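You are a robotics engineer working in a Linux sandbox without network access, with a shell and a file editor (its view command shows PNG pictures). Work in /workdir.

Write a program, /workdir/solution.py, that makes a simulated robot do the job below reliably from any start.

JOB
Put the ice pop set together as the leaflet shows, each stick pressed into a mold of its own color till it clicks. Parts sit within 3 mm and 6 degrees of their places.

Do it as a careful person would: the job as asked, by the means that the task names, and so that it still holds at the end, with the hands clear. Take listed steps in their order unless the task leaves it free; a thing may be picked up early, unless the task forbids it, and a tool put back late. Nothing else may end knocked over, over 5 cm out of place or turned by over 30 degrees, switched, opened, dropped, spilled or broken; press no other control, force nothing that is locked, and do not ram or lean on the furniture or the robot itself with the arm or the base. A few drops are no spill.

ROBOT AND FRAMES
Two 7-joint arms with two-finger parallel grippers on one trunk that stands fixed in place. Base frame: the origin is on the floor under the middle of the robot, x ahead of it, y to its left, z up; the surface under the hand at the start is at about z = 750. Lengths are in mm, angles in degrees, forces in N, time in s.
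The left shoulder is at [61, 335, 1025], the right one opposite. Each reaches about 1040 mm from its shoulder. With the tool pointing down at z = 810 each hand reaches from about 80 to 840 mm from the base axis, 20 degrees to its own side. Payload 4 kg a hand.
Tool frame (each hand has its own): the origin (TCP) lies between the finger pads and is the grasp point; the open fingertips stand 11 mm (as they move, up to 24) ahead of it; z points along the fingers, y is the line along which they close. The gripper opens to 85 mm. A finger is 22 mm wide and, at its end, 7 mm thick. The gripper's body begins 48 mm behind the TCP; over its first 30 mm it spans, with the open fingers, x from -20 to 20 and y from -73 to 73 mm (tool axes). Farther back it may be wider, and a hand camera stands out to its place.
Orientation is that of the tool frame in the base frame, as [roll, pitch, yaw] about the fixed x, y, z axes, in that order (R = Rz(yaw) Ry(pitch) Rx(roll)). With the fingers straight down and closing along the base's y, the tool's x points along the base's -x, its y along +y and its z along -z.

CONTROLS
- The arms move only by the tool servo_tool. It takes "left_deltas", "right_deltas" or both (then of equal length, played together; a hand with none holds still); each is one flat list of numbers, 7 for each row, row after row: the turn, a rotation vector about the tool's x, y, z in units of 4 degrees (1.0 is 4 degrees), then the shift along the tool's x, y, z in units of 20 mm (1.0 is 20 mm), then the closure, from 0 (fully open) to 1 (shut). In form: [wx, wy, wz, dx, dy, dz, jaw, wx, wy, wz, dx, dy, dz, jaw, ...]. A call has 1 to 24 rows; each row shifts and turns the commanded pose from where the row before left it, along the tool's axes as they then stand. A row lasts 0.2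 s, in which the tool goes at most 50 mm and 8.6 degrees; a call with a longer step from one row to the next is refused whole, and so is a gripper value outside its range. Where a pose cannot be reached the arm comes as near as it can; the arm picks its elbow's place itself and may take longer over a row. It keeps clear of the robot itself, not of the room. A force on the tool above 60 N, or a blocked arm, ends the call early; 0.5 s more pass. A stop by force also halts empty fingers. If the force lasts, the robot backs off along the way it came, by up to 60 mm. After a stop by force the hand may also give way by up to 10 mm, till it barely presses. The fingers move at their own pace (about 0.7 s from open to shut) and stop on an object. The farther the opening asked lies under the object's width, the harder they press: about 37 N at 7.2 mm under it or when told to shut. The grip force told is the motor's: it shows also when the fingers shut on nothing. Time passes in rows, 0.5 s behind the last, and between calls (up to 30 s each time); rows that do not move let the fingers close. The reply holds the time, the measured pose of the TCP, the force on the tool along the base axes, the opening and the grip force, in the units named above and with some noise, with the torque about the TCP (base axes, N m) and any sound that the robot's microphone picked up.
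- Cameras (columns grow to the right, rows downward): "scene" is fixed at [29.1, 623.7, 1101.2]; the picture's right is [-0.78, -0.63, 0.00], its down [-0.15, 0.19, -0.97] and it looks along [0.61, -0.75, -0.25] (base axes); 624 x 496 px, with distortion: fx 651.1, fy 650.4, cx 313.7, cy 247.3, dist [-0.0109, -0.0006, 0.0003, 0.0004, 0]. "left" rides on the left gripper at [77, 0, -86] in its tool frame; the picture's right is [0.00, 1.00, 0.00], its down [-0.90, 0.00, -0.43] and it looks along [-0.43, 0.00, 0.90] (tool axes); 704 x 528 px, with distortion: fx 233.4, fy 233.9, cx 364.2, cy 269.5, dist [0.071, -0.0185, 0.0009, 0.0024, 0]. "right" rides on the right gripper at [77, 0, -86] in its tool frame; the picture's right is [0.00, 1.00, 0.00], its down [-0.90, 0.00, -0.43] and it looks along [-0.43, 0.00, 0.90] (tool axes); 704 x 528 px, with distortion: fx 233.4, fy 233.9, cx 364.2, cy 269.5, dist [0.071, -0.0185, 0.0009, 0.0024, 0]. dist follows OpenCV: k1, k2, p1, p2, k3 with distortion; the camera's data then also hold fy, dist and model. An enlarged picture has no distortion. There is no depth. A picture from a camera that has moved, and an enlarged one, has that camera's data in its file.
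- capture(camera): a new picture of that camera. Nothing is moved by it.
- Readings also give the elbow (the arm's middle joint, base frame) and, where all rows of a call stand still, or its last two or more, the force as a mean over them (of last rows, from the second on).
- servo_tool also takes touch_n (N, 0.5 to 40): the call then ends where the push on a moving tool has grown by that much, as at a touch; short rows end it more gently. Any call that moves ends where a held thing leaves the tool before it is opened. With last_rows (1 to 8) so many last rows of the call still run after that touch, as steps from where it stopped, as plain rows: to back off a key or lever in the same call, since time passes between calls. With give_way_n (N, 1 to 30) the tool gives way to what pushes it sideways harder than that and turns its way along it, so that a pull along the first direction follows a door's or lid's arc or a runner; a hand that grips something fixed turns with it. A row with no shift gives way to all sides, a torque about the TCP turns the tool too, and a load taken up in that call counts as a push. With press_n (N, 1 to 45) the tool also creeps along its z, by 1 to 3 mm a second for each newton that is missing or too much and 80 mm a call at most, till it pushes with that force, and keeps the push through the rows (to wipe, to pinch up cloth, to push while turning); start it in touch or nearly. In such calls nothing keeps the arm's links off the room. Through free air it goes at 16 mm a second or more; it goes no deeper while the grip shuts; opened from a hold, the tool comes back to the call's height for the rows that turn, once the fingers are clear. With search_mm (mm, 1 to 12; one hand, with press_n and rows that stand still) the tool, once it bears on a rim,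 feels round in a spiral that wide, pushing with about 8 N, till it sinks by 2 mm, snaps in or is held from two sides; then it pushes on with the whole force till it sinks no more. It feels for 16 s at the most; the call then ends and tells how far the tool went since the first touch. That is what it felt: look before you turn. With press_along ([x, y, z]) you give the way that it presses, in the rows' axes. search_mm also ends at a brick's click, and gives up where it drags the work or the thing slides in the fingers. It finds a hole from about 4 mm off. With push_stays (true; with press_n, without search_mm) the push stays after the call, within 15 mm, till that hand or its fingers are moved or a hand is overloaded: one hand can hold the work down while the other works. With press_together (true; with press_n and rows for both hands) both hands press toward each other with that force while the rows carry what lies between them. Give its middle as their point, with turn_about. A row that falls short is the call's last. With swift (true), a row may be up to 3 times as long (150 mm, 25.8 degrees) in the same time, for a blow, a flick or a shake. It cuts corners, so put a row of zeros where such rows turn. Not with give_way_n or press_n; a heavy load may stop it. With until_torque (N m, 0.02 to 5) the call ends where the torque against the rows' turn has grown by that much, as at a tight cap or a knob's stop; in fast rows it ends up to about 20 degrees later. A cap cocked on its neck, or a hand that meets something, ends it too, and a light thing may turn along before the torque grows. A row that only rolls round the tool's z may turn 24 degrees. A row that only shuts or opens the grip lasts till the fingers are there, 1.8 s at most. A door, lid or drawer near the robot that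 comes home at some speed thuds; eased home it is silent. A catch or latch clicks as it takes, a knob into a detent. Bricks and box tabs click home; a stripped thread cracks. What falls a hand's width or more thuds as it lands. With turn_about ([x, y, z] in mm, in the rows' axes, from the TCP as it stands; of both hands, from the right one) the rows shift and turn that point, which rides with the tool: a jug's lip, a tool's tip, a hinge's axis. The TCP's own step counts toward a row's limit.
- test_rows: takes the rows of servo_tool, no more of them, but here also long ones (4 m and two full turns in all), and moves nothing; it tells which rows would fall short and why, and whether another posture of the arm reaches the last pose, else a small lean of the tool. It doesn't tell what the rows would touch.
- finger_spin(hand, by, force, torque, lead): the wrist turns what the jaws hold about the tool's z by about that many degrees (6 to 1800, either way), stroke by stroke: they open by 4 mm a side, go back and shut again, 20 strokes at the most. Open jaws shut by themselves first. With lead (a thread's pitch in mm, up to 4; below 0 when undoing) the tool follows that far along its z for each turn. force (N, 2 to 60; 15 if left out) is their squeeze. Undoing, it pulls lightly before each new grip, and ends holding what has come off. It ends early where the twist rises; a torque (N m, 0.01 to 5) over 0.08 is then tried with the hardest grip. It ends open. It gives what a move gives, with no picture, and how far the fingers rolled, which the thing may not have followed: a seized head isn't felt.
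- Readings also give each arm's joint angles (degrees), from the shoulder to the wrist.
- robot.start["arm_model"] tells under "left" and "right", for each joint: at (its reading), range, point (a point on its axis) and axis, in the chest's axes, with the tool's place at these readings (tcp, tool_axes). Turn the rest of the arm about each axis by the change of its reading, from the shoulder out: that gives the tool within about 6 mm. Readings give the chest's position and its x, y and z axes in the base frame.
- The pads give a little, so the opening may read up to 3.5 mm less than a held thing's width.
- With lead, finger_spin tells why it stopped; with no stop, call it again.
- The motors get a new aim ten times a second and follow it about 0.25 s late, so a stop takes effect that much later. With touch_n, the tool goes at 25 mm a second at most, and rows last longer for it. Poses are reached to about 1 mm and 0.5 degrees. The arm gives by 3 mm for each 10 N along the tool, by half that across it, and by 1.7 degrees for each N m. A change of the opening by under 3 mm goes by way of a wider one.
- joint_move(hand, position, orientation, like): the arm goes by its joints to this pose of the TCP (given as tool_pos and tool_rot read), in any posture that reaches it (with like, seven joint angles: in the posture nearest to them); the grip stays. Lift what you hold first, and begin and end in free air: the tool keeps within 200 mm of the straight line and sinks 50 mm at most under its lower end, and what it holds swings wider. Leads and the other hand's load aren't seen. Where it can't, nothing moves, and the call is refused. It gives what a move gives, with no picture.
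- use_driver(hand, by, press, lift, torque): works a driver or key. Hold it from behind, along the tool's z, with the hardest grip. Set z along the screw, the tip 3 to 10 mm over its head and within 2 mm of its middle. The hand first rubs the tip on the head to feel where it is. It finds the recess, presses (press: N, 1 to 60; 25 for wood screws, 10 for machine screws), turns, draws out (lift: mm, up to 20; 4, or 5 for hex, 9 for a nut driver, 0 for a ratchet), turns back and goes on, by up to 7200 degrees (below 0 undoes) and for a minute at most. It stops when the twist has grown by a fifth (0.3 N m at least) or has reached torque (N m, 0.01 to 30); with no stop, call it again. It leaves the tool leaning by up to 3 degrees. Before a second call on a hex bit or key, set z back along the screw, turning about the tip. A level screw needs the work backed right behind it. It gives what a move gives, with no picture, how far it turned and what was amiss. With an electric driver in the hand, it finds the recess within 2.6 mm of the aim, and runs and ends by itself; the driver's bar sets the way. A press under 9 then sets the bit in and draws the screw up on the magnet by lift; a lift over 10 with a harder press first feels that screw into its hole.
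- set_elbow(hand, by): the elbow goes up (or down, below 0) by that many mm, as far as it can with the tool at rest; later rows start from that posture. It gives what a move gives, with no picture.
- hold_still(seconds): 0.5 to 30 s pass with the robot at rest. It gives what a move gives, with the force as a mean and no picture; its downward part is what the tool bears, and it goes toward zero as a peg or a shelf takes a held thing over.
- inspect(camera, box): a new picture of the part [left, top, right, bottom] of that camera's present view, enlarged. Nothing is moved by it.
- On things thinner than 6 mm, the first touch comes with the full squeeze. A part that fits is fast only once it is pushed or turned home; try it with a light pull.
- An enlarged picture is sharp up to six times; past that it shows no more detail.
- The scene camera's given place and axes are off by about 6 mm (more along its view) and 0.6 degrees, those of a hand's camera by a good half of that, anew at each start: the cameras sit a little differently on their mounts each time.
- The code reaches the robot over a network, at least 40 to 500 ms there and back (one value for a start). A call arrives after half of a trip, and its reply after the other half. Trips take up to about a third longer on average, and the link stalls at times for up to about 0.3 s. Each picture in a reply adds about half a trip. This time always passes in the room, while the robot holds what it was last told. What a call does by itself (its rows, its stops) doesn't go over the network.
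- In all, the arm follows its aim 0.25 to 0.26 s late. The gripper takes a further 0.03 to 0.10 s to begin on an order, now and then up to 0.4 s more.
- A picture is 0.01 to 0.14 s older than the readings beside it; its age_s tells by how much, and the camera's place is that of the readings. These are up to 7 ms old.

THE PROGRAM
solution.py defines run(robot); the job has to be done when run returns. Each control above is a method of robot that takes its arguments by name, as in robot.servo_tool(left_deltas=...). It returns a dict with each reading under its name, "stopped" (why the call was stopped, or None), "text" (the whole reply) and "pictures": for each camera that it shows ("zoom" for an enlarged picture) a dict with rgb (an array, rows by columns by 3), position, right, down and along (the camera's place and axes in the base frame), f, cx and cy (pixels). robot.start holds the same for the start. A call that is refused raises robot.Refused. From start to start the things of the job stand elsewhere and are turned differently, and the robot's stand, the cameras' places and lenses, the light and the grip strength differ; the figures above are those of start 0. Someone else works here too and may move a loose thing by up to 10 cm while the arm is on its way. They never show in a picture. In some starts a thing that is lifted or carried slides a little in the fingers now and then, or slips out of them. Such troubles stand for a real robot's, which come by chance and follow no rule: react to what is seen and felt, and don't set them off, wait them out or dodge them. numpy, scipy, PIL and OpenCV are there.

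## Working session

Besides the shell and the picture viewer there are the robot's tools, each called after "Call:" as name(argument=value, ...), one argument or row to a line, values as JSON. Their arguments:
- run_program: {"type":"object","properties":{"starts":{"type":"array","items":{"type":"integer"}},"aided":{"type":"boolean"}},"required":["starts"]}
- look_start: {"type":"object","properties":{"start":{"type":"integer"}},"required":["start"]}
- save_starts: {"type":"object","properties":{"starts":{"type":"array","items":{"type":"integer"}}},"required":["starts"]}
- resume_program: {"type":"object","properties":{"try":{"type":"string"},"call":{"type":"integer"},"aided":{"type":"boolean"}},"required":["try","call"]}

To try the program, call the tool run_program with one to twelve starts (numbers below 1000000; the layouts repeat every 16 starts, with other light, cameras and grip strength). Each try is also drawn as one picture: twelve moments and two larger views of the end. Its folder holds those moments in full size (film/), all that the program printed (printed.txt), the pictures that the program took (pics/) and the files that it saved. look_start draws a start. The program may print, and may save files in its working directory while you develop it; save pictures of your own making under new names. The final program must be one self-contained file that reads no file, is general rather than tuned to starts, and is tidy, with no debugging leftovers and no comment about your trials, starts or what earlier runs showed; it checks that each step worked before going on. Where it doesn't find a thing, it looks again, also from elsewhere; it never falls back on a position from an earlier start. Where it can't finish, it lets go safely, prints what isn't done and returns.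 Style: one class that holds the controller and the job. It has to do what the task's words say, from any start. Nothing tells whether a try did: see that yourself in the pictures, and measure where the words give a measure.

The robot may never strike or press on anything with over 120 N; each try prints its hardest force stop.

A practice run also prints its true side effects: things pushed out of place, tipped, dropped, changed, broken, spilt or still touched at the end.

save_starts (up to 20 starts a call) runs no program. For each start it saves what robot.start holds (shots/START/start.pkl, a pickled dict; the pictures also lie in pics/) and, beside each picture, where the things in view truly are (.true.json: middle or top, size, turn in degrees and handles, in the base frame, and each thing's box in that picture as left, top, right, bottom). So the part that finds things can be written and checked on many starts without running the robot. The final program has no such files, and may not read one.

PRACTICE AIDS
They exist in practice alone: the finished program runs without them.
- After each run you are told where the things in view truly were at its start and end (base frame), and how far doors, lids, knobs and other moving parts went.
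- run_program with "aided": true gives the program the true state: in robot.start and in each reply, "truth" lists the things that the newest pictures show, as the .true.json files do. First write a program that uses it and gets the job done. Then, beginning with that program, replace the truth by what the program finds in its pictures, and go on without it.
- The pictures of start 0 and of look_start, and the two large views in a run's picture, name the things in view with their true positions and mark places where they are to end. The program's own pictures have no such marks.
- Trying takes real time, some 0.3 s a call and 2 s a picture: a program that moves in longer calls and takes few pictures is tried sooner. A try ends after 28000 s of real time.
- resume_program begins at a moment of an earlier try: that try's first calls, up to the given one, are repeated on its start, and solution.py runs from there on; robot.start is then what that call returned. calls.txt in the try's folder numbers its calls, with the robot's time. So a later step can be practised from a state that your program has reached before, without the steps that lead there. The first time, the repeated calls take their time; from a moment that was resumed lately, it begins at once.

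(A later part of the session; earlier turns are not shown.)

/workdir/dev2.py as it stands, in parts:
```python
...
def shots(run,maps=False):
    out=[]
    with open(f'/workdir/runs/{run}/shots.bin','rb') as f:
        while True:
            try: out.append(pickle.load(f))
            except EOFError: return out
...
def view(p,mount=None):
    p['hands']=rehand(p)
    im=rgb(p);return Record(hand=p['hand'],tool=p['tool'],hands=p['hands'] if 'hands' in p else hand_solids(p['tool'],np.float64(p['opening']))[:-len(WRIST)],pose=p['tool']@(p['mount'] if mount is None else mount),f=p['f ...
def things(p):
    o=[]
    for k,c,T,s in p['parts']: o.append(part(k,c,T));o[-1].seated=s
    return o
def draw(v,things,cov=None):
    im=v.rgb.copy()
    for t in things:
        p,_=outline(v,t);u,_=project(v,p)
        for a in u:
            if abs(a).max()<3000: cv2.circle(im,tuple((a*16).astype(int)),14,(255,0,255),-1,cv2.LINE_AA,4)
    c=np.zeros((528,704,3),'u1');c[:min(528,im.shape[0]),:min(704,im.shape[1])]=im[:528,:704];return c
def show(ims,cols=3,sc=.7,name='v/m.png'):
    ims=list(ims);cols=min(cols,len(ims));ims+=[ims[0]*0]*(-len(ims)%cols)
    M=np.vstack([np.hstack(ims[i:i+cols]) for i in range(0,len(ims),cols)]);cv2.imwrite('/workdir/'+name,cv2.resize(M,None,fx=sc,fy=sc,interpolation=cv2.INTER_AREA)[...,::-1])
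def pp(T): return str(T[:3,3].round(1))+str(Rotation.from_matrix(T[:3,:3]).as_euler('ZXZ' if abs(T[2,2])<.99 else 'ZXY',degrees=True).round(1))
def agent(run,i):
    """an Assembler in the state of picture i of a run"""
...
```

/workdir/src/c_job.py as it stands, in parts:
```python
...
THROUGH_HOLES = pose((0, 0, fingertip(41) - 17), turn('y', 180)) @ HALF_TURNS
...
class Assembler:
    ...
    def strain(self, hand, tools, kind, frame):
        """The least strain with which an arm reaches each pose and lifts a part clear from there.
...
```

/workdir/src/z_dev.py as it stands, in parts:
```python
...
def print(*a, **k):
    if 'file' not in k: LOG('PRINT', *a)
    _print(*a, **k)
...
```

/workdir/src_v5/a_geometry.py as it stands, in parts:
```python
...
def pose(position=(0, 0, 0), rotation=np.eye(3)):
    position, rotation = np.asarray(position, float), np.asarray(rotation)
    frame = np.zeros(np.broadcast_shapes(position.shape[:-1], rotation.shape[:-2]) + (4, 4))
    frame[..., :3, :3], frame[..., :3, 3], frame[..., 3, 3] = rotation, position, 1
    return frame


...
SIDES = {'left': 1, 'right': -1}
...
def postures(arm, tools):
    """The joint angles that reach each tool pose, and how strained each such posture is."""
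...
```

```bash
cd /workdir && cat src/a_geometry.py
```

```text
"""Puts the ice pop set together in the leaflet's order: legs, rack plate, molds, sticks.

Poses are 4x4 matrices in millimetres. A part's own frame lies in its middle, with z up as
it stands in the finished set and x along its wider side.
"""
import re
from functools import lru_cache, reduce
from itertools import product
from types import SimpleNamespace as Record

import cv2
import numpy as np
from numpy.linalg import inv, norm
from scipy import ndimage
from scipy.spatial import KDTree
from scipy.spatial.transform import Rotation


# ---------------------------------------------------------------------------- geometry

def pose(position=(0, 0, 0), rotation=np.eye(3)):
    position, rotation = np.asarray(position, float), np.asarray(rotation)
    frame = np.zeros(np.broadcast_shapes(position.shape[:-1], rotation.shape[:-2]) + (4, 4))
    frame[..., :3, :3], frame[..., :3, 3], frame[..., 3, 3] = rotation, position, 1
    return frame


def turn(axes, degrees):
    return Rotation.from_euler(axes, degrees, degrees=True).as_matrix()


def roll_pitch_yaw(rotation):
    """The angles about the fixed x, y and z that make a rotation, also where the pitch is 90 degrees."""
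    yaw = np.degrees(np.arctan2(rotation[1, 0], rotation[0, 0]))
    rest = turn('z', -yaw) @ rotation
    return np.r_[np.degrees(np.arctan2((-rest[1, 2], -rest[2, 0]), (rest[1, 1], rest[0, 0]))), yaw]


def motion(vector):
    """The pose made of a rotation vector in degrees and a shift."""
    return pose(vector[..., 3:], Rotation.from_rotvec(vector[..., :3], degrees=True).as_matrix())


def difference(start, end):
    """The turn and shift from one pose to another, in the axes of the first."""
    step = inv(start) @ end
    return np.r_[Rotation.from_matrix(step[:3, :3]).as_rotvec(degrees=True), step[:3, 3]]


def raised(frame, height):
    return pose(np.multiply.outer(height, (0, 0, 1))) @ frame


def apply(frame, points):
    return points @ np.swapaxes(frame[..., :3, :3], -1, -2) + frame[..., None, :3, 3]


def unit(vectors):
    return vectors / (norm(vectors, axis=-1, keepdims=True) + 1e-12)


def solid(*sections, corner=None, at=(0, 0)):
    """A convex body as a stack of rings, from sections (z, half length, half width).

    The rings are ellipses, or rectangles if a corner radius is given.
    """
    count = 11 if corner is None or corner > 5 else 4 if corner else 1
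    angle = np.concatenate([np.linspace(0, np.pi / 2, count) + k * np.pi / 2 for k in range(4)])
    circle = np.stack([np.cos(angle), np.sin(angle)], 1)
    quadrant = np.repeat([(1, 1), (-1, 1), (-1, -1), (1, -1)], count, axis=0)
    rings = []
    for z, *half in sections:
        radius = np.array(half if corner is None else [min(corner, *half)] * 2)
        flat = at + quadrant * (half - radius) + radius * circle
        rings.append(np.c_[flat, np.full(len(flat), z)])
    return np.array(rings)


def prism(half, z, corner=0, at=(0, 0)):
    return solid((z[0], *half), (z[1], *half), corner=corner, at=at)


def box(x, y, z):
    return prism((np.ptp(x) / 2, np.ptp(y) / 2), z, at=(np.mean(x), np.mean(y)))


def along_loop(loop, step):
    """Evenly spaced points round a closed line, with the number of the edge each lies on."""
    sides = np.roll(loop, -1, 0) - loop
    ends = np.r_[0, np.cumsum(norm(sides, axis=1))]
    way = np.arange(step / 2, ends[-1], step)
    edge = np.searchsorted(ends, way) - 1
    return loop[edge] + unit(sides[edge]) * (way - ends[edge])[:, None], edge


def thinned(points, step):
    return points[np.unique(np.round(points / step), axis=0, return_index=True)[1]]


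def skin(solids, step):
    """Points all over some solids, about a step apart."""
    points = []
    for body in solids:
        rings = [0 * body[0] + body[0].mean(0), *body, 0 * body[0] + body[-1].mean(0)]
        points += list(body)
        for low, high in zip(rings, rings[1:]):
            for loop in np.linspace(low, high, int(norm(high - low, axis=1).max() / step) + 2):
                points.append(along_loop(loop, step)[0])
    return thinned(np.vstack(points), .7 * step)


# -------------------------------------------------------------------- the set's shapes

HOLES = list(product((-64, 0, 64), (32, -32)))
SOCKETS = [(-108, 0), (108, 0)]
SOLIDS = {
    'foot': [prism((124.4, 61.9), (-13, -7.7), 20)]
    + [prism((10.5, 31.5), (-7, 13), at=at) for at in SOCKETS],
    'plate': [prism((121.9, 56.9), (-14, -8), 18), prism((28, 5), (-8, 14))],
    'leg': [prism((25, 4), (-42, 28)), solid((28, 12, 4), (40, 12, 4), (42, 10, 2), corner=0)],
    'mold': [solid((-43, 15.4, 8.5), (-41, 17.4, 10.5), (27, 21, 12.6)),
             prism((25.4, 15.4), (27, 43), None)],
    'stick': [prism((6.1, 1.4), (-48, -4)), prism((15.5, 9.3), (-4, 2), None),
              solid((2, 27, 16), (7, 27, 16), (8, 26, 15)),
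              solid((8, 11, 5.5), (46, 11, 5.5), (48, 9, 3.5), corner=4)],
}
# The white parts are told by the rims of their upper faces; rims of openings run backwards.
RIMS = {
    'foot': [SOLIDS['foot'][0][1]]
    + [solid((12.2, 4.3, 25.4), corner=0, at=at)[0, ::-1] for at in SOCKETS],
    'plate': [SOLIDS['plate'][0][1]]
    + [solid((-8.8, 21.8, 13.1), at=at)[0, ::-1] for at in HOLES]
    + [solid((-8.8, 4.5, 12.5), corner=0, at=at)[0, ::-1] for at in SOCKETS],
}
# The board and what is fixed to it, seen from where the foot lies: x to the right, y away.
BOARD = box((-415, 415), (-95, 245), (-25, -13))
FIXTURES = [prism((101.5, 63), (-13, 9), 12, (-271, 0))]
FIXTURES += [prism((18, 12.5), (-13, 33), 4, at) for at in product((200, 270, 340), (-35, 35))]
FIXTURES += [prism((11, 31), (-13, 1), at=(x, 155)) for x in (-175, 175)]
# Other things stand beyond the left end of the work area.
CLUTTER = box((-900, -620), (-200, 390), (45, 47))
LEAFLET = pose((0, 248, -25), turn('x', 65))
PAGE = apply(LEAFLET, box((-205, 205), (0, 295), (-3, 3)))
HUES = {'red': (0, .7), 'yellow': (45, .72), 'green': (110, .52), 'blue': (210, .58)}


@lru_cache(None)
def surface(kind, step):
    return skin(SOLIDS[kind], step)


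# ------------------------------------------------------------------------ hand and arm

SIDES = {'left': 1, 'right': -1}
MOUNT = pose((77, 0, -86), turn('zy', (90, -25.5)))
FINGER = [box((-11, 11), (0, 7), (-37.5, 0)), box((-8, 8), (7, 13.5), (-36, -6.5)),
          box((-17, 17), (0, 20), (-44, -36)), box((-20, 20), (-32, 32), (-52, -44))]
PALM = solid((-101, 30, 40), (-87, 30, 66), (-55, 24, 66), (-30, 20, 52), corner=0)
WRIST = [prism((38, 38), (-145, -101), None), prism((46, 46), (-330, -145), None),
         box((-56, -30), (-18, 18), (-120, -82)), box((30, 101), (-16, 16), (-117, -81)),
         box((35, 75), (-46, 46), (-175, -143))]
FINGER_POINTS, HAND_POINTS = skin(FINGER, 4.5), skin([PALM] + WRIST, 16)
SWIVELS = np.arange(-80, 81, 10)


def fingertip(opening):
    """How far the fingertips stand ahead of the TCP."""
    return np.sqrt(57.5 ** 2 - (opening / 2 - 5.7) ** 2) - 33


def opened(points, opening):
    """Points of one finger, measured from the tip of its face, on both fingers of an open hand."""
    shift = np.stack([0 * opening, opening / 2, fingertip(opening)], -1)[..., None, :]
    return np.concatenate([points + shift, (points + shift) * (1, -1, 1)], -2)


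def hand_solids(tool, opening):
    """A hand as the cameras see it, without the room that is kept free between the fingers."""
    finger = FINGER[:2] + [box((-14, 14), (0, 18), (-44, -36)), box((-18, 18), (-1, 32), (-75, -44))]
    fingers = [half for body in finger for half in np.split(opened(body, opening), 2, axis=1)]
    return [apply(tool, body) for body in fingers + [PALM[:3]] + WRIST]


def twists(axes):
    """The angle about each axis of a chain, from the axis before it to the axis after it."""
    a, b, c = axes[..., :-2, :], axes[..., 1:-1, :], axes[..., 2:, :]
    return np.degrees(np.arctan2((np.cross(a, c) * b).sum(-1),
                                 (a * c).sum(-1) - (a * b).sum(-1) * (c * b).sum(-1)))


def read_arm(model, chest):
    points, axes = apply(chest, np.array(model['point'])), unit(model['axis'] @ chest[:3, :3].T)
    tool = chest @ pose(model['tcp'], np.transpose(model['tool_axes']))
    links = (np.diff([*points[1::2], tool[:3, 3]], axis=0) * axes[2::2]).sum(1)
    return Record(points=points, axes=axes, tool=tool, links=links, at=np.array(model['at']),
                  limits=np.transpose(model['range']), shoulder=np.r_[points[0, :2], points[1, 2]],
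                  bend=np.sign(np.cross(axes[2], axes[4]) @ axes[3]),
                  zero=model['at'] - twists(np.vstack([(1, 0, 0), axes, tool[:3, 1]])))


def forward(arm, angles):
    """The tool's poses and the joints' places for rows of joint angles."""
    frame, joints = np.tile(np.eye(4), (len(angles), 1, 1)), []
    for point, axis, angle in zip(arm.points, arm.axes, (angles - arm.at).T):
        joints.append(apply(frame, point[None])[:, 0])
        spin = Rotation.from_rotvec(np.outer(angle, axis), degrees=True).as_matrix()
        frame = frame @ pose(point, spin) @ pose(-point)
    return frame @ arm.tool, np.stack(joints, 1)


def postures(arm, tools):
    """The joint angles that reach each tool pose, and how strained each such posture is."""
    upper, fore, hand = abs(arm.links)
    pointing = tools[:, None, :3, 2]
    wrist = tools[:, None, :3, 3] - hand * pointing
    span, out = norm(wrist - arm.shoulder, axis=-1, keepdims=True), unit(wrist - arm.shoulder)
    across = unit(np.cross((0, 0, 1), out))
    lean = np.arccos(np.clip((upper ** 2 + span ** 2 - fore ** 2) / (2 * upper * span), -1, 1))
    swivel = np.radians(SWIVELS)[:, None]
    elbow = arm.shoulder + upper * (np.cos(lean) * out + np.sin(lean) * (
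        np.cos(swivel) * np.cross(out, across) + np.sin(swivel) * across))
    third, fifth, seventh = (np.sign(link) * unit(way) for link, way in zip(
        arm.links, (elbow - arm.shoulder, wrist - elbow, pointing)))
    angles = np.concatenate([twists(np.stack(np.broadcast_arrays(
        (1., 0, 0), arm.axes[0], second * unit(np.cross(arm.axes[0], third)), third,
        arm.bend * unit(np.cross(third, fifth)), fifth, sixth * unit(np.cross(fifth, seventh)),
        seventh, tools[:, None, :3, 1]), -2)) for second, sixth in product((1, -1), (1, -1))], 1)
    angles = (angles + arm.zero + 180) % 360 - 180
    margin = np.minimum(angles - arm.limits[0], arm.limits[1] - angles)
    strain = ((np.maximum(28 - margin, 0) / 12) ** 2).sum(-1) + np.tile(SWIVELS / 50, 4) ** 2
    strain += (np.maximum(25 - abs(angles[..., 5]), 0) / 15) ** 2
    strain += ((angles[..., :5:2] / 130) ** 2).sum(-1)
    possible = (margin.min(-1) > 7) & (span[..., 0] < upper + fore - 8) & (wrist[..., 0] > 170)
    return angles, np.where(possible, strain, np.inf)


# ------------------------------------------------------------------ free room and grasps

# Where fingers can bear on each part: the part's axis along which they close, the middle and
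# the half sizes of the strip they touch, the width, a price, and whether it serves for fitting.
GRIPS = {
    'leg': [('y', (0, 0, 26), (11, 14), 8, 0, True), ('x', (0, 0, 12), (4, 15), 50, 1, True),
            ('x', (0, 0, 36), (4, 5), 24, 1, True), ('x', (0, 0, -24), (4, 16), 50, 3, False),
            ('y', (14, 0, -7), (10, 32), 8, 3, False), ('y', (-14, 0, -7), (10, 32), 8, 3, False),
            ('z', (20, 0, -7), (4, 5), 70, 2, False), ('z', (-20, 0, -7), (4, 5), 70, 2, False)],
    'plate': [('y', (0, 0, 4), (14, 9), 10, 0, True), ('x', (0, 0, 4), (5, 9), 56, 1, True)],
    'mold': [('y', (0, 0, 35), (1.5, 8), 30.6, 0, True), ('x', (0, 0, 35), (1, 8), 50.8, .7, True),
             ('x', (0, 0, -15), (1, 18), 37.6, 3, False), ('y', (0, 0, -15), (1, 18), 22.6, 3, False)],
    'stick': [('x', (0, 0, 28), (1.5, 17), 22, 0, True), ('y', (0, 0, 28), (7, 17), 11, 0, True),
              ('x', (0, 0, -26), (1.4, 18), 12.2, 2, False),
              ('z', (0, 13, 5), (2, 9), 6, 2, False), ('z', (0, -13, 5), (2, 9), 6, 2, False)],
}
CLOSING = {'x': turn('z', 90), 'y': np.eye(3), 'z': np.roll(np.eye(3), 1, 0)}
CROWDING = {7: .3, 4: .7, 2: 2, 1: np.inf}


@lru_cache(None)
def grasps(kind):
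    """All ways to hold a part: the tool's pose in the part's frame, width, cost and use."""
    # A leg that lies flat leaves room only for the corners of slanting fingers.
    slight = kind == 'leg'
    rows, depths = [], (-9, -7.5, -5, -3.5) * slight + (-2, 1, 4, 8, 13)
    for axis, middle, half, width, price, fitting in GRIPS[kind]:
        contact, tip = pose(middle, CLOSING[axis]), fingertip(width)
        strip = np.array(list(product((-1, 0, 1), [0], np.linspace(-1, 1, 15)))) * (half[0], 0, half[1])
        body = apply(inv(contact), surface(kind, 3))
        body = body[(abs(body) < 70).all(1)]
        for angle, along, past in product(range(-180, 180, 15), (-5, 0, 5), depths):
            tool = pose((0, 0, along), turn('y', angle + 180)) @ pose((0, 0, past - tip))
            x, y, z = abs(apply(inv(tool), body) * (1, 1, 0)).T
            z = tip - apply(inv(tool), body)[:, 2]
            pinched = (x < 12.5) & (z > -1.5) & (y > width / 2 + 1) & (y < width / 2 + 14)
            pad = apply(inv(tool), strip)[:, ::2] - (0, tip)
            pad = pad[(abs(pad[:, 0]) < 10) & (pad[:, 1] < -1) & (pad[:, 1] > -35)]
            if pinched.any() or ((x < 22) & (z > 35)).any() or len(pad) < (3 if slight else 6):
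                continue
            cost = (price + max(22 - norm(np.ptp(pad, axis=0)), 0) / 8
                    + max(9 + pad[:, 1].min(), 0) / 4 + abs(pad[:, 0].mean()) / 10)
            for grasp in contact @ tool @ pose(rotation=turn('z', (0, 180))):
                x, _, z = apply(inv(grasp), SOLIDS[kind][0][0]).mean(0) - MOUNT[:3, 3]
                rows.append((grasp, width, cost + 2 * (kind != 'plate' and -x > .56 * z), fitting))
    return [np.array(column) for column in zip(*rows)]


def terrain(points, middle, reach, cell, margins, floor):
    """Maps of the greatest height round a middle, widened by each of the margins."""
    corner, size = middle[:2] - np.array(reach), 2 * reach // cell + 1
    index = np.rint((points[:, :2] - corner) / cell).astype(int)
    inside = ((index >= 0) & (index < size)).all(1)
    heights = np.full((size, size), floor, 'f4')
    np.maximum.at(heights, tuple(index[inside].T), points[inside, 2].astype('f4'))
    return Record(corner=corner, cell=cell, maps={margin: cv2.dilate(heights, cv2.getStructuringElement(
        cv2.MORPH_ELLIPSE, (2 * margin // cell + 1,) * 2)) for margin in margins})


def headroom(land, points):
    """For each margin, how far each set of points stays above the terrain."""
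    size = len(next(iter(land.maps.values())))
    index = np.clip(np.rint((points[..., :2] - land.corner) / land.cell), 0, size - 1).astype(int)
    index = index[..., 0] * size + index[..., 1]
    return {margin: (points[..., 2] - heights.take(index)).min(-1)
            for margin, heights in land.maps.items()}


def crowding(land, tools, openings):
    """A cost for how close the fingers come to the terrain, going straight down to each pose."""
    room = headroom(land, apply(tools, opened(FINGER_POINTS, openings)))
    return sum(np.where(room[margin] < 1.2, CROWDING[margin], 0) for margin in room)
```

```bash
cd /workdir && ls runs | grep 024; for r in runs/024*start69* ; do echo $r; tail -n +20 $r/log.txt | cut -c1-220 | head -70; done; sed -n 672,702p src/c_job.py
```

```text
024_start67
024_start68
024_start69
024_start70
024_start71
024_start72
024_start73
024_start74
runs/024_start69
44 #8 travel left 1 [-85.  29. -18. 105. -44.  98. 100.] [ -6.  30. -38.  95.  21.  43.  92.] 1.9
48 #9 travel left 1 [ -5.  31. -36.  94.  21.  42.  92.] [ 12.  36. -16.  79.   9.  58.  62.] 0.7
51 #10 travel left 1 [ 12.  37. -16.  78.   9.  58.  61.] [ 37.  29.  19. 102. -23.  33.   5.] 1.3
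55 #12 calibrated 0.94 [537.9  80.2 775.1] [697.3  79.7 776.3] [array([ 74.9,  -2.3, -82.3]), array([ 76.6,   2.9, -82.3])]
55 #12 travel left 1 [ 35.  28.  17. 102. -21.  33.   4.] [ -4.  27. -21. 123.  33. -26.  59.] 1.6
60 #13 leaflet 73 127 195.62 ['red', 'green', 'yellow', 'red', 'green', 'yellow']
60 #13 travel left 1 [ -4.  27. -22. 122.  34. -26.  58.] [ 22.   6.  -0. 112.  -9.  47. 118.] 1.5
65 #14 travel left 1 [ 20.   6.  -2. 112.  -8.  47. 118.] [ 10.  40.  -0.  62. -16.  79.  83.] 1.0
69 #15 travel left 1 [ 10.  40.  -0.  62. -16.  79.  83.] [-12.  39.  -0.  66. -19.  82. 105.] 0.5
71 #16 travel left 1 [-13.  39.  -2.  66. -17.  82. 104.] [-81.   8. -73. 116. -13.  51. 152.] 2.3
76 #17 travel left 1 [-78.  11. -70. 115. -10.  51. 150.] [-95.  22. -52. 110. -17.  58. 148.] 1.2
78 #18 travel left 1 [-94.  23. -52. 109. -16.  57. 148.] [-37.  46. -13.  56. -11.  89. 118.] 1.3
81 #19 travel left 1 [-37.  46. -14.  56. -10.  89. 117.] [-86.  28. -20. 104. -43.  97. 103.] 2.0
85 #19 travel right 1 [ 61. -30.  94.  96. -22.  88. -43.] [  70.   19.   -0.  107.   40.   59. -142.] 2.4
91 #20 travel right 1 [  70.   19.    1.  107.   39.   59. -141.] [ 38.  45.  -0.  51.  11.  85. -84.] 1.2
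95 #21 travel right 1 [ 38.  45.   0.  51.  11.  84. -84.] [  26.   43.   14.   56.   -0.   87. -105.] 0.5
97 #22 travel right 1 [  25.   42.   12.   56.    0.   87. -105.] [  45.    2.   -0.  120.   30.   52. -155.] 2.0
101 #23 travel right 1 [  45.    3.    0.  120.   30.   52. -155.] [  -5.   -0.   -0.  116.    2.   51. -130.] 1.0
105 #24 travel right 1 [  18.   -1.   24.  116.    3.   51. -131.] [ -0.  31.  -0.  75.   6.  73. -92.] 0.8
108 #25 check white foot True 0.94 err [-0.   0.2 -0.4] tilt 1/0
108 #25 check white plate False 0.98 err [-0.  -0.3 -0.2] tilt 1/0
108 #25 red [ 624.  -144.   778.1] 6 [('m', 3.45), ('s', 1.43)] 0.94
108 #25 red [615.  246.  838.1] 6 [('m', 1.27), ('s', 3.33)] 0.97
108 #25 red [ 669.  -228.   772.1] 6 [('m', 3.25), ('s', 1.5)] 0.96
108 #25 red [360.  261.  778.1] 6 [('m', 1.26)] 0.94
108 #25 yellow [702.  327.  808.1] 6 [('m', 1.65), ('s', 2.96)] 0.89
108 #25 yellow [456.  324.  784.1] 5 [('m', 1.35), ('s', 3.04)] 0.99
108 #25 yellow [378.   81.  766.1] 6 [('s', 1.35)] 0.97
108 #25 yellow [276.  -72.  766.1] 5 [('s', 1.82)] 0.92
108 #25 green [ 450.  -306.   778.1] 6 [('m', 3.32), ('s', 1.33)] 0.91
108 #25 green [ 669.  -294.   766.1] 5 [('m', 3.63), ('s', 1.53)] 0.94
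108 #25 green [624.  465.  844.1] 4 [('m', 1.29)] 0.97
108 #25 green [495.  489.  844.1] 4 [('m', 1.57)] 0.97
108 #25 blue [693.  -96.  796.1] 6 [('l', 2.1)] 0.95
108 #25 blue [693.  255.  820.1] 6 [('l', 1.85)] 0.86
108 #25 loose [('white plate', 'err [-0.  -0.3 -0.2] tilt 1/0'), ('red stick', 'err [-0.2 -0.2 -0.1] tilt 104/104'), ('red mold', 'err [ 0.5 -0.2  0.3] tilt 1/0'), ('red stick', 'err [ 0.2  0.3 -0. ] tilt 104/104'), ('re
108 #25 survey []
108 #25 PLAN blue leg [693.6 -95.4 802.2] right 8 22 0.4 [-0.3  0.  -1. ] [537.7 188.2 809.7] True 108.0
117 #25 travel right 1 [  0.  31.   1.  75.   6.  73. -91.] [   6.   52.  -38.   65. -139.  -62.  -46.] 4.5
127 #26 before grasp 0.88 [-0.  -0.  -0.8  0.5 -0.2 -0. ] err [ 0.2 -0.2 -1.8] tilt 0/0
131 #26 down 0.4 [ 0.  -0.1 -0.2 -0.5 -0.8 -0.2]
132 #26 width 8.2 8
135 #26 travel right 1 [   7.   50.  -41.   58. -139.  -71.  -44.] [  42.   56.  -35.   41. -138.  -82.  -66.] 2.4
141 #28 in hand 0.96 [ 0.3 -0.5  0.7 -1.3 -0.1 -2.6] err [ 0.7 -1.2  1.6] tilt 1/1
141 #28 base 0.93 [-0.  -0.  -0.1  0.5 -0.5 -0. ] err [-0.5 -0.3 -0.5] tilt 1/0
146 #28 press 2.1 [1.2 0.2 2.1] [2.2, -0.7, 4.9] False
150 #30 placed 0.97 [ 0.2 -0.2 -0.9 -0.6  0.3 -0.1] err [-0.  -0.6 -0.5] tilt 0/0
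150 #30 PLAN blue leg [693.  254.3 803.5] left 8 22 0.5 [ 0.  0. -1.] [536.9 -28.3 809.5] True 150.3
150 #30 travel right 1 [  41.   59.  -36.   48. -135.  -74.  -70.] [-107.   24.  -47.  107.  -39.   93.   51.] 4.5
165 #30 travel left 1 [-85.  29. -19. 104. -43.  97. 103.] [ 11.  53.  12.  51. -10.  77.  -1.] 2.1
173 #31 before grasp 0.94 [ 0.   0.   0.6 -0.2 -0.4  0. ] err [ 0.3 -0.3 -0.5] tilt 1/0
177 #31 down -1.2 [-0.1 -0.1 -0.2  0.5 -0.7  1.2]
178 #31 width 8.1 8
181 #31 travel left 1 [10. 51. 11. 45. -9. 85. -2.] [ 31.  44. -14.  60.  10.  76. 137.] 2.9
193 #33 in hand 0.91 [-0.   1.   0.3 -1.1  0.2  3.2] err [-0.5  0.5  2.6] tilt 1/1
193 #33 base 0.98 [ 0.  -0.  -0.  -0.2  0.4  0. ] err [-0.1 -0.1 -0.4] tilt 1/0
198 #33 press 2.9 [ 0.5 -0.2  2.9] [0.1, 0.6, 0.6] False
202 #35 placed 0.97 [ 0.1  0.1  0.4  0.7  0.6 -0.1] err [-0.   0.5 -0.6] tilt 0/0
202 #35 PLAN white plate [698.   79.7 775.8] left 10 24 0.4 [ 0.3  0.  -1. ] [537.2  79.9 851.6] True 201.7
204 #35 travel left 1 [ 30.  46. -15.  66.  13.  68. 134.] [ 22.  57.  23.  46. 145. -78.  87.] 4.4
214 #36 before grasp 0.99 [-0.  -0.  -0.  -0.8  0.  -0. ] err [ 0.   0.4 -0.2] tilt 1/0
218 #36 down 0.9 [-0.2 -0.1 -0.1 -0.   0.4 -0.9]
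220 #36 width 10.3 10
223 #36 FORCED DROP white plate 0.9
223 #36 travel left 1 [ 24.  57.  29.  45. 141. -82.  89.] [ 37.  39.  31.  84. 142. -63.  97.] 2.3
228 #36 PRINT the white plate slipped out; looking again
230 #36 travel left 1 [ 36.  38.  31.  85. 143. -63.  96.] [ 12.  13. -37. 100.  21.  62. 124.] 2.7
238 #37 travel left 1 [ 13.  14. -35. 100.  21.  62. 124.] [  9.  32.  -0.  76. -18.  67.  88.] 0.8
242 #38 travel left 1 [  8.  32.  -1.  76. -18.  67.  87.] [-10.  38.  -0.  68. -18.  80. 104.] 0.4
245 #39 travel left 1 [-11.  37.  -1.  68. -17.  80. 104.] [ 73. -14.  78. 120.  -5.  49. 144.] 2.5
            return True
        step = STEPS.index(thing.kind)
        near = abs(difference(self.parts[0].pose, thing.pose)[3:5]) < (240, 140)
        if step < 2 or not near.all() or not free or STEPS.index(free[0].kind) >= step:
            return False
        rack = [part(place.kind, place.colour, self.seat(place)) for place in self.places
                if STEPS.index(place.kind) <= step]
        return not any(pick.cost < 10 and pick.width > 6
                       for pick in self.picks(thing, self.parts[:1] + rack))

    def plan_for(self, due):
        """A plan to fill one of some places, or to make that easier by laying a part elsewhere."""
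        wanted = [pair for pair in product(self.loose(), due) if self.suits(*pair)]
        wanted = [pair for pair in wanted if self.entered(*pair)] or wanted
        wanted = [(self.picks(thing, self.others(thing)), thing, place) for thing, place in wanted]
        wanted.sort(key=lambda entry: entry[0][0].cost if entry[0] else np.inf)
        plan = None
        for picks, _, place in wanted:
            if picks and not (plan and plan.cost < picks[0].cost + 1):
                plan = cheapest([plan, self.plan_fitting(picks, place)])
        if plan and plan.cost < 10:
            return plan
        detours = []
        for picks, _, place in wanted:
            detours.append(self.plan_staging(picks, place))
            if detours[-1] and detours[-1].cost < 18:
                return plan if plan and plan.cost < detours[-1].cost else detours[-1]
        for thing in self.loose():
            gaps = [norm(thing.pose[:3, 3] - other.pose[:3, 3]) for _, other, _ in wanted]
            if not thing.moved and any(0 < gap < 120 for gap in gaps):
                detour = self.plan_staging(self.picks(thing, self.others(thing)))
```

```bash
cd /workdir && for s in 69 72 73; do echo == $s; grep -v ' travel ' runs/024_start$s/log.txt | sed -n '/FORCED DROP/,$p' | grep -vE 'check (red|green|yellow)' | cut -c1-240 | head -28; done
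```

```text
== 69
223 #36 FORCED DROP white plate 0.9
228 #36 PRINT the white plate slipped out; looking again
287 #48 check white foot True 0.9 err [-0.4 -0.1 -0.2] tilt 0/0
287 #48 check blue leg True 0.97 err [ 0.  -0.2 -1.7] tilt 0/0
287 #48 check blue leg True 0.82 err [-0.4 -0.1 -0.7] tilt 0/0
287 #48 white plate [711.  108.  764.1] 0.1
287 #48 white plate [714.   45.  764.1] 0.14
287 #48 white plate [705.  189.  764.1] 0.12
287 #48 white plate [ 471.  -192.   764.1] 0.14
287 #48 white plate [ 537.  -192.   764.1] 0.2
287 #48 white plate [543.  351.  776.1] 0.3
287 #48 white plate [543.  420.  776.1] 0.25
287 #48 white plate [540.  285.  776.1] 0.23
287 #48 white plate [537.  348.  795.1] 0.37
287 #48 white plate [537.  285.  795.1] 0.32
287 #48 white plate [537.  417.  795.1] 0.3
287 #48 white plate [531.  219.  795.1] 0.19
287 #48 white plate [660.   84.  795.1] 0.77
287 #48 white plate [ 516.  -429.   852.1] 0.09
287 #48 white plate [501.  336.  852.1] 0.2
287 #48 white plate [ 687.  -153.   852.1] 0.12
287 #48 white plate [ 486.  -150.   852.1] 0.11
287 #48 white plate [ 519.  -279.   852.1] 0.09
287 #48 check white plate False 0.79 at [659.9  83.9 794.1]
287 #48 survey []
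287 #48 PLAN white plate [659.9  83.9 794.1] right 56 70 2.0 [ 0.   0.5 -0.9] [537.   80.  851.8] True 287.4
302 #49 before grasp 0.7 [ 0.   0.  -0.  -0.6  0.1  0.1] at [660.   84.6 794.2]
305 #49 down -0.0 [-0.1 -0.   0.1  0.9 -0.   0.2]
== 72
216 #36 FORCED DROP white plate 0.78
221 #36 PRINT the white plate slipped out; looking again
280 #48 check white foot True 0.98 err [-0.   0.3  0.1] tilt 0/0
280 #48 check blue leg True 0.84 err [ 0.6 -0.3 -0.7] tilt 1/0
280 #48 check blue leg True 0.97 err [ 1.1  0.5 -1.1] tilt 1/0
280 #48 white plate [678.  114.  763.8] 0.31
280 #48 white plate [678.   42.  763.8] 0.34
280 #48 white plate [723.  120.  763.8] 0.19
280 #48 white plate [540.  351.  775.8] 0.31
280 #48 white plate [540.  285.  775.8] 0.22
280 #48 white plate [540.  420.  775.8] 0.29
280 #48 white plate [672.   90.  775.8] 0.63
280 #48 white plate [537.  348.  794.8] 0.39
280 #48 white plate [537.  282.  794.8] 0.32
280 #48 white plate [537.  414.  794.8] 0.34
280 #48 white plate [675.   81.  794.8] 0.78
280 #48 white plate [540.  219.  794.8] 0.21
280 #48 white plate [642.    6.  851.8] 0.24
280 #48 white plate [642.   42.  851.8] 0.22
280 #48 white plate [639.   75.  851.8] 0.24
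280 #48 white plate [639.  126.  851.8] 0.21
280 #48 white plate [ 495.  -246.   851.8] 0.11
280 #48 check white plate False 0.27 at [671.4  81.5 800.2]
280 #48 check white plate False 0.08 at [585.3  91.4 814.1]
280 #48 loose [('red mold', 'err [ 0.1 -0.4  0.1] tilt 0/0'), ('red mold', 'err [0.7 0.4 0.3] tilt 0/0'), ('red stick', 'err [-0.3 -0.  -0.1] tilt 104/104'), ('red stick', 'err [0.5 0.5 0.2] tilt 121/120'), ('yellow mold', 'err [ 0.2 -0.2  
280 #48 loose [('red mold', 'err [ 0.1 -0.4  0.1] tilt 0/0'), ('red mold', 'err [0.7 0.4 0.3] tilt 0/0'), ('red stick', 'err [-0.3 -0.  -0.1] tilt 104/104'), ('red stick', 'err [0.5 0.5 0.2] tilt 121/120'), ('yellow mold', 'err [ 0.2 -0.2  
280 #48 loose [('red mold', 'err [ 0.1 -0.4  0.1] tilt 0/0'), ('red mold', 'err [0.7 0.4 0.3] tilt 0/0'), ('red stick', 'err [-0.3 -0.  -0.1] tilt 104/104'), ('red stick', 'err [0.5 0.5 0.2] tilt 121/120'), ('yellow mold', 'err [ 0.2 -0.2  
334 #60 check white foot True 0.98 err [-0.6 -0.2 -0.2] tilt 0/0
== 73
233 #36 FORCED DROP white plate 0.82
238 #36 PRINT the white plate slipped out; looking again
302 #48 check white foot True 0.96 err [-0.2  0.4  0.2] tilt 1/0
302 #48 check blue leg True 0.98 err [ 0.1  0.5 -0.9] tilt 0/0
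302 #48 check blue leg True 0.94 err [-0.   0.3 -1.4] tilt 1/0
302 #48 white plate [ 588.  -339.   763.9] 0.21
302 #48 white plate [ 588.  -270.   763.9] 0.2
302 #48 white plate [ 765.  -117.   763.9] 0.15
302 #48 white plate [765.  -45.  763.9] 0.11
302 #48 white plate [714.  -99.  763.9] 0.24
302 #48 white plate [594.  201.  775.9] 0.28
302 #48 white plate [591.  135.  775.9] 0.27
302 #48 white plate [594.  267.  775.9] 0.21
302 #48 white plate [ 585.  -342.   775.9] 0.2
302 #48 white plate [585.  201.  794.9] 0.36
302 #48 white plate [585.  267.  794.9] 0.25
302 #48 white plate [582.  135.  794.9] 0.29
302 #48 white plate [582.  333.  794.9] 0.2
302 #48 white plate [753.  -72.  794.9] 0.31
302 #48 white plate [ 531.  -330.   851.9] 0.13
302 #48 white plate [ 477.  -354.   851.9] 0.08
302 #48 white plate [564.  -54.  851.9] 0.19
302 #48 white plate [591.  207.  851.9] 0.27
302 #48 white plate [ 666.  -111.   851.9] 0.27
302 #48 check white plate False 0.26 at [583.  201.  792.4]
302 #48 check white plate False 0.41 at [652.2 -69.4 824.7]
302 #48 loose [('red mold', 'err [-0.4  0.2  0.8] tilt 0/0'), ('red mold', 'err [-0.   0.4  0.1] tilt 0/0'), ('red stick', 'err [-0.7 -0.3  1.2] tilt 104/104'), ('red stick', 'err [-0.   0.3  0.5] tilt 104/104'), ('yellow mold', 'err [-0.2 
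302 #48 loose [('red mold', 'err [-0.4  0.2  0.8] tilt 0/0'), ('red mold', 'err [-0.   0.4  0.1] tilt 0/0'), ('red stick', 'err [-0.7 -0.3  1.2] tilt 104/104'), ('red stick', 'err [-0.   0.3  0.5] tilt 104/104'), ('yellow mold', 'err [-0.2 
```

```bash
cd /workdir && for s in 69 72 73; do echo == $s; sed -n '/FORCED DROP/,$p' runs/024_start$s/log.txt | grep -E 'PLAN|PRINT|width|before grasp|TURN|check white plate|down' | cut -c1-200 | head -24; done; cat > t28.py <<'E'
from dev2 import *
run=sys.argv[1];i=int(sys.argv[2])
a=agent(run,i);plate=[t for t in a.parts if t.kind=='plate'][0];print(pp(plate.pose),plate.pose[:3,2])
for hand in SIDES:
    print(hand,a.strain(hand,plate.pose@THROUGH_HOLES,'plate',plate.pose),postures(a.arms[hand],plate.pose@THROUGH_HOLES)[1].min(1))
S=shots(run);show([draw(view(S[j]),things(S[i])) for j in range(i-3,i+3)])
E
python3 t28.py 024_start69 49
```

```text
== 69
228 #36 PRINT the white plate slipped out; looking again
287 #48 check white plate False 0.79 at [659.9  83.9 794.1]
287 #48 PLAN white plate [659.9  83.9 794.1] right 56 70 2.0 [ 0.   0.5 -0.9] [537.   80.  851.8] True 287.4
302 #49 before grasp 0.7 [ 0.   0.  -0.  -0.6  0.1  0.1] at [660.   84.6 794.2]
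305 #49 down -0.0 [-0.1 -0.   0.1  0.9 -0.   0.2]
307 #49 width 0.0 56
313 #49 PRINT the right arm has no free way; looking again
371 #61 check white plate False 0.97 at [660.5  84.2 797. ]
371 #61 PLAN white plate [660.5  84.2 797. ] left 56 70 1.8 [ 0.   0.5 -0.9] [537.1  80.2 852.2] True 371.3
378 #62 before grasp 0.98 [-0.  -0.   0.   0.2  0.6  0.2] at [661.2  84.1 796.9]
382 #62 down -0.3 [ 0.   0.1 -0.1  0.  -0.   0.3]
383 #62 width 0.3 56
389 #62 PRINT the left arm has no free way; looking again
437 #74 check white plate False 0.98 at [660.8  84.2 796.9]
437 #74 PLAN white plate [660.8  84.2 796.9] left 56 70 2.5 [ 0.   0.5 -0.9] [537.2  80.  852.1] True 436.9
449 #75 before grasp 0.98 [-0.1  0.  -0.1 -0.6  0.3 -0. ] at [661.   84.7 796.8]
452 #75 down 0.2 [-0.1  0.  -0.1  0.1  0.5 -0.2]
454 #75 width 0.1 56
459 #75 PRINT the left arm has no free way; looking again
503 #87 check white plate False 0.95 at [660.5  84.1 797. ]
503 #87 PLAN white plate [660.5  84.1 797. ] left 56 70 2.5 [ 0.   0.5 -0.9] [537.2  80.3 852.3] True 502.7
515 #88 before grasp 0.98 [-0.1  0.1 -0.  -0.7  0.4  0.1] at [660.9  84.9 796.9]
518 #88 down -0.7 [ 0.1 -0.1 -0.2  0.1  0.3  0.7]
520 #88 width 0.0 56
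== 72
221 #36 PRINT the white plate slipped out; looking again
280 #48 check white plate False 0.27 at [671.4  81.5 800.2]
280 #48 check white plate False 0.08 at [585.3  91.4 814.1]
334 #60 check white plate False 0.95 at [671.8  82.1 796.1]
334 #60 PLAN white plate [671.8  82.1 796.1] left 56 70 2.0 [ 0.   0.5 -0.9] [537.7  79.7 851.8] True 334.4
350 #61 before grasp 0.71 [-0.1  0.  -0.1  0.   0.4  0.2] at [672.2  82.  796.1]
353 #61 down 0.1 [-0.1 -0.1 -0.1  0.1 -1.4 -0.1]
355 #61 width 0.0 56
361 #61 PRINT the left arm has no free way; looking again
410 #73 check white plate False 0.93 at [672.5  82.  796.7]
410 #73 PLAN white plate [672.5  82.  796.7] right 56 70 2.2 [ 0.   0.7 -0.7] [537.3  80.3 852.1] True 410.1
417 #74 before grasp 0.87 [ 0.  -0.  -0.  -0.1  0.5  0.2] at [673.   82.1 796.7]
420 #74 down -0.6 [-0.2 -0.  -0.  -0.1  0.5  0.6]
422 #74 width 0.0 56
427 #74 PRINT the right arm has no free way; looking again
484 #86 check white plate False 0.95 at [672.8  82.1 796.5]
484 #86 PLAN white plate [672.8  82.1 796.5] left 56 70 3.0 [ 0.   0.5 -0.9] [537.7  79.9 851.9] True 484.0
494 #87 before grasp 0.9 [-0.  -0.   0.  -0.1  0.3  0.1] at [673.1  82.2 796.5]
497 #87 down -0.4 [ 0.1  0.  -0.2 -0.   0.9  0.4]
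499 #87 width 0.0 56
504 #87 PRINT the left arm has no free way; looking again
561 #99 check white plate False 0.96 at [672.4  82.1 796. ]
561 #99 PLAN white plate [672.4  82.1 796. ] left 56 70 3.2 [ 0.   0.5 -0.9] [537.2  80.3 851.4] True 561.3
578 #100 before grasp 0.85 [ 0.  -0.   0.1  0.1  0.9  0.3] at [673.3  82.  795.9]
== 73
238 #36 PRINT the white plate slipped out; looking again
302 #48 check white plate False 0.26 at [583.  201.  792.4]
302 #48 check white plate False 0.41 at [652.2 -69.4 824.7]
366 #60 check white plate False 0.97 at [705.3 -69.5 795.6]
366 #60 PLAN white plate [705.3 -69.5 795.6] right 56 70 1.9 [ 0.   0.5 -0.9] [586.5 -69.4 851.1] True 365.8
377 #61 before grasp 0.86 [ 0.   0.  -0.  -0.1  0.6  0.3] at [706.  -69.4 795.6]
381 #61 down 0.6 [-0.   0.3  0.3  0.6  0.8 -0.5]
383 #61 width 0.0 56
389 #61 PRINT the right arm has no free way; looking again
456 #73 check white plate False 0.94 at [705.6 -70.2 796.8]
456 #73 PLAN white plate [705.6 -70.2 796.8] left 56 70 2.7 [ 0.   0.7 -0.7] [586.9 -70.  851.8] True 456.0
468 #74 before grasp 0.92 [ 0.   0.  -0.1 -0.1  0.8  0.3] at [706.4 -70.2 796.7]
472 #74 down -0.0 [-0.1  0.   0.2  0.1 -0.5  0.1]
474 #74 width 0.1 56
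480 #74 PRINT the left arm has no free way; looking again
540 #86 check white plate False 0.95 at [706.4 -69.7 796.3]
540 #86 PLAN white plate [706.4 -69.7 796.3] right 56 70 1.8 [ 0.   0.5 -0.9] [587.3 -69.5 851.6] True 540.5
551 #87 before grasp 0.84 [-0.  -0.1  0.2 -0.3 -0.1 -0. ] at [706.3 -69.3 796.3]
555 #87 down 0.1 [ 0.3 -0.   0.1 -0.2  0.1 -0.1]
557 #87 width 0.0 56
564 #87 PRINT the right arm has no free way; looking again
631 #99 check white plate False 0.96 at [705.9 -69.9 796.7]
631 #99 PLAN white plate [705.9 -69.9 796.7] left 56 70 2.5 [ 0.   0.7 -0.7] [587.  -70.  852.2] True 631.4
639 #100 before grasp 0.98 [-0.1  0.  -0.1 -0.8  0.1 -0.1] at [706.  -69.1 796.6]
[660.   84.6 794.2][ 92.3  19.3 179.9] [0.3 0.  0.9]
left [inf inf] [inf inf]
right [inf inf] [inf inf]
```

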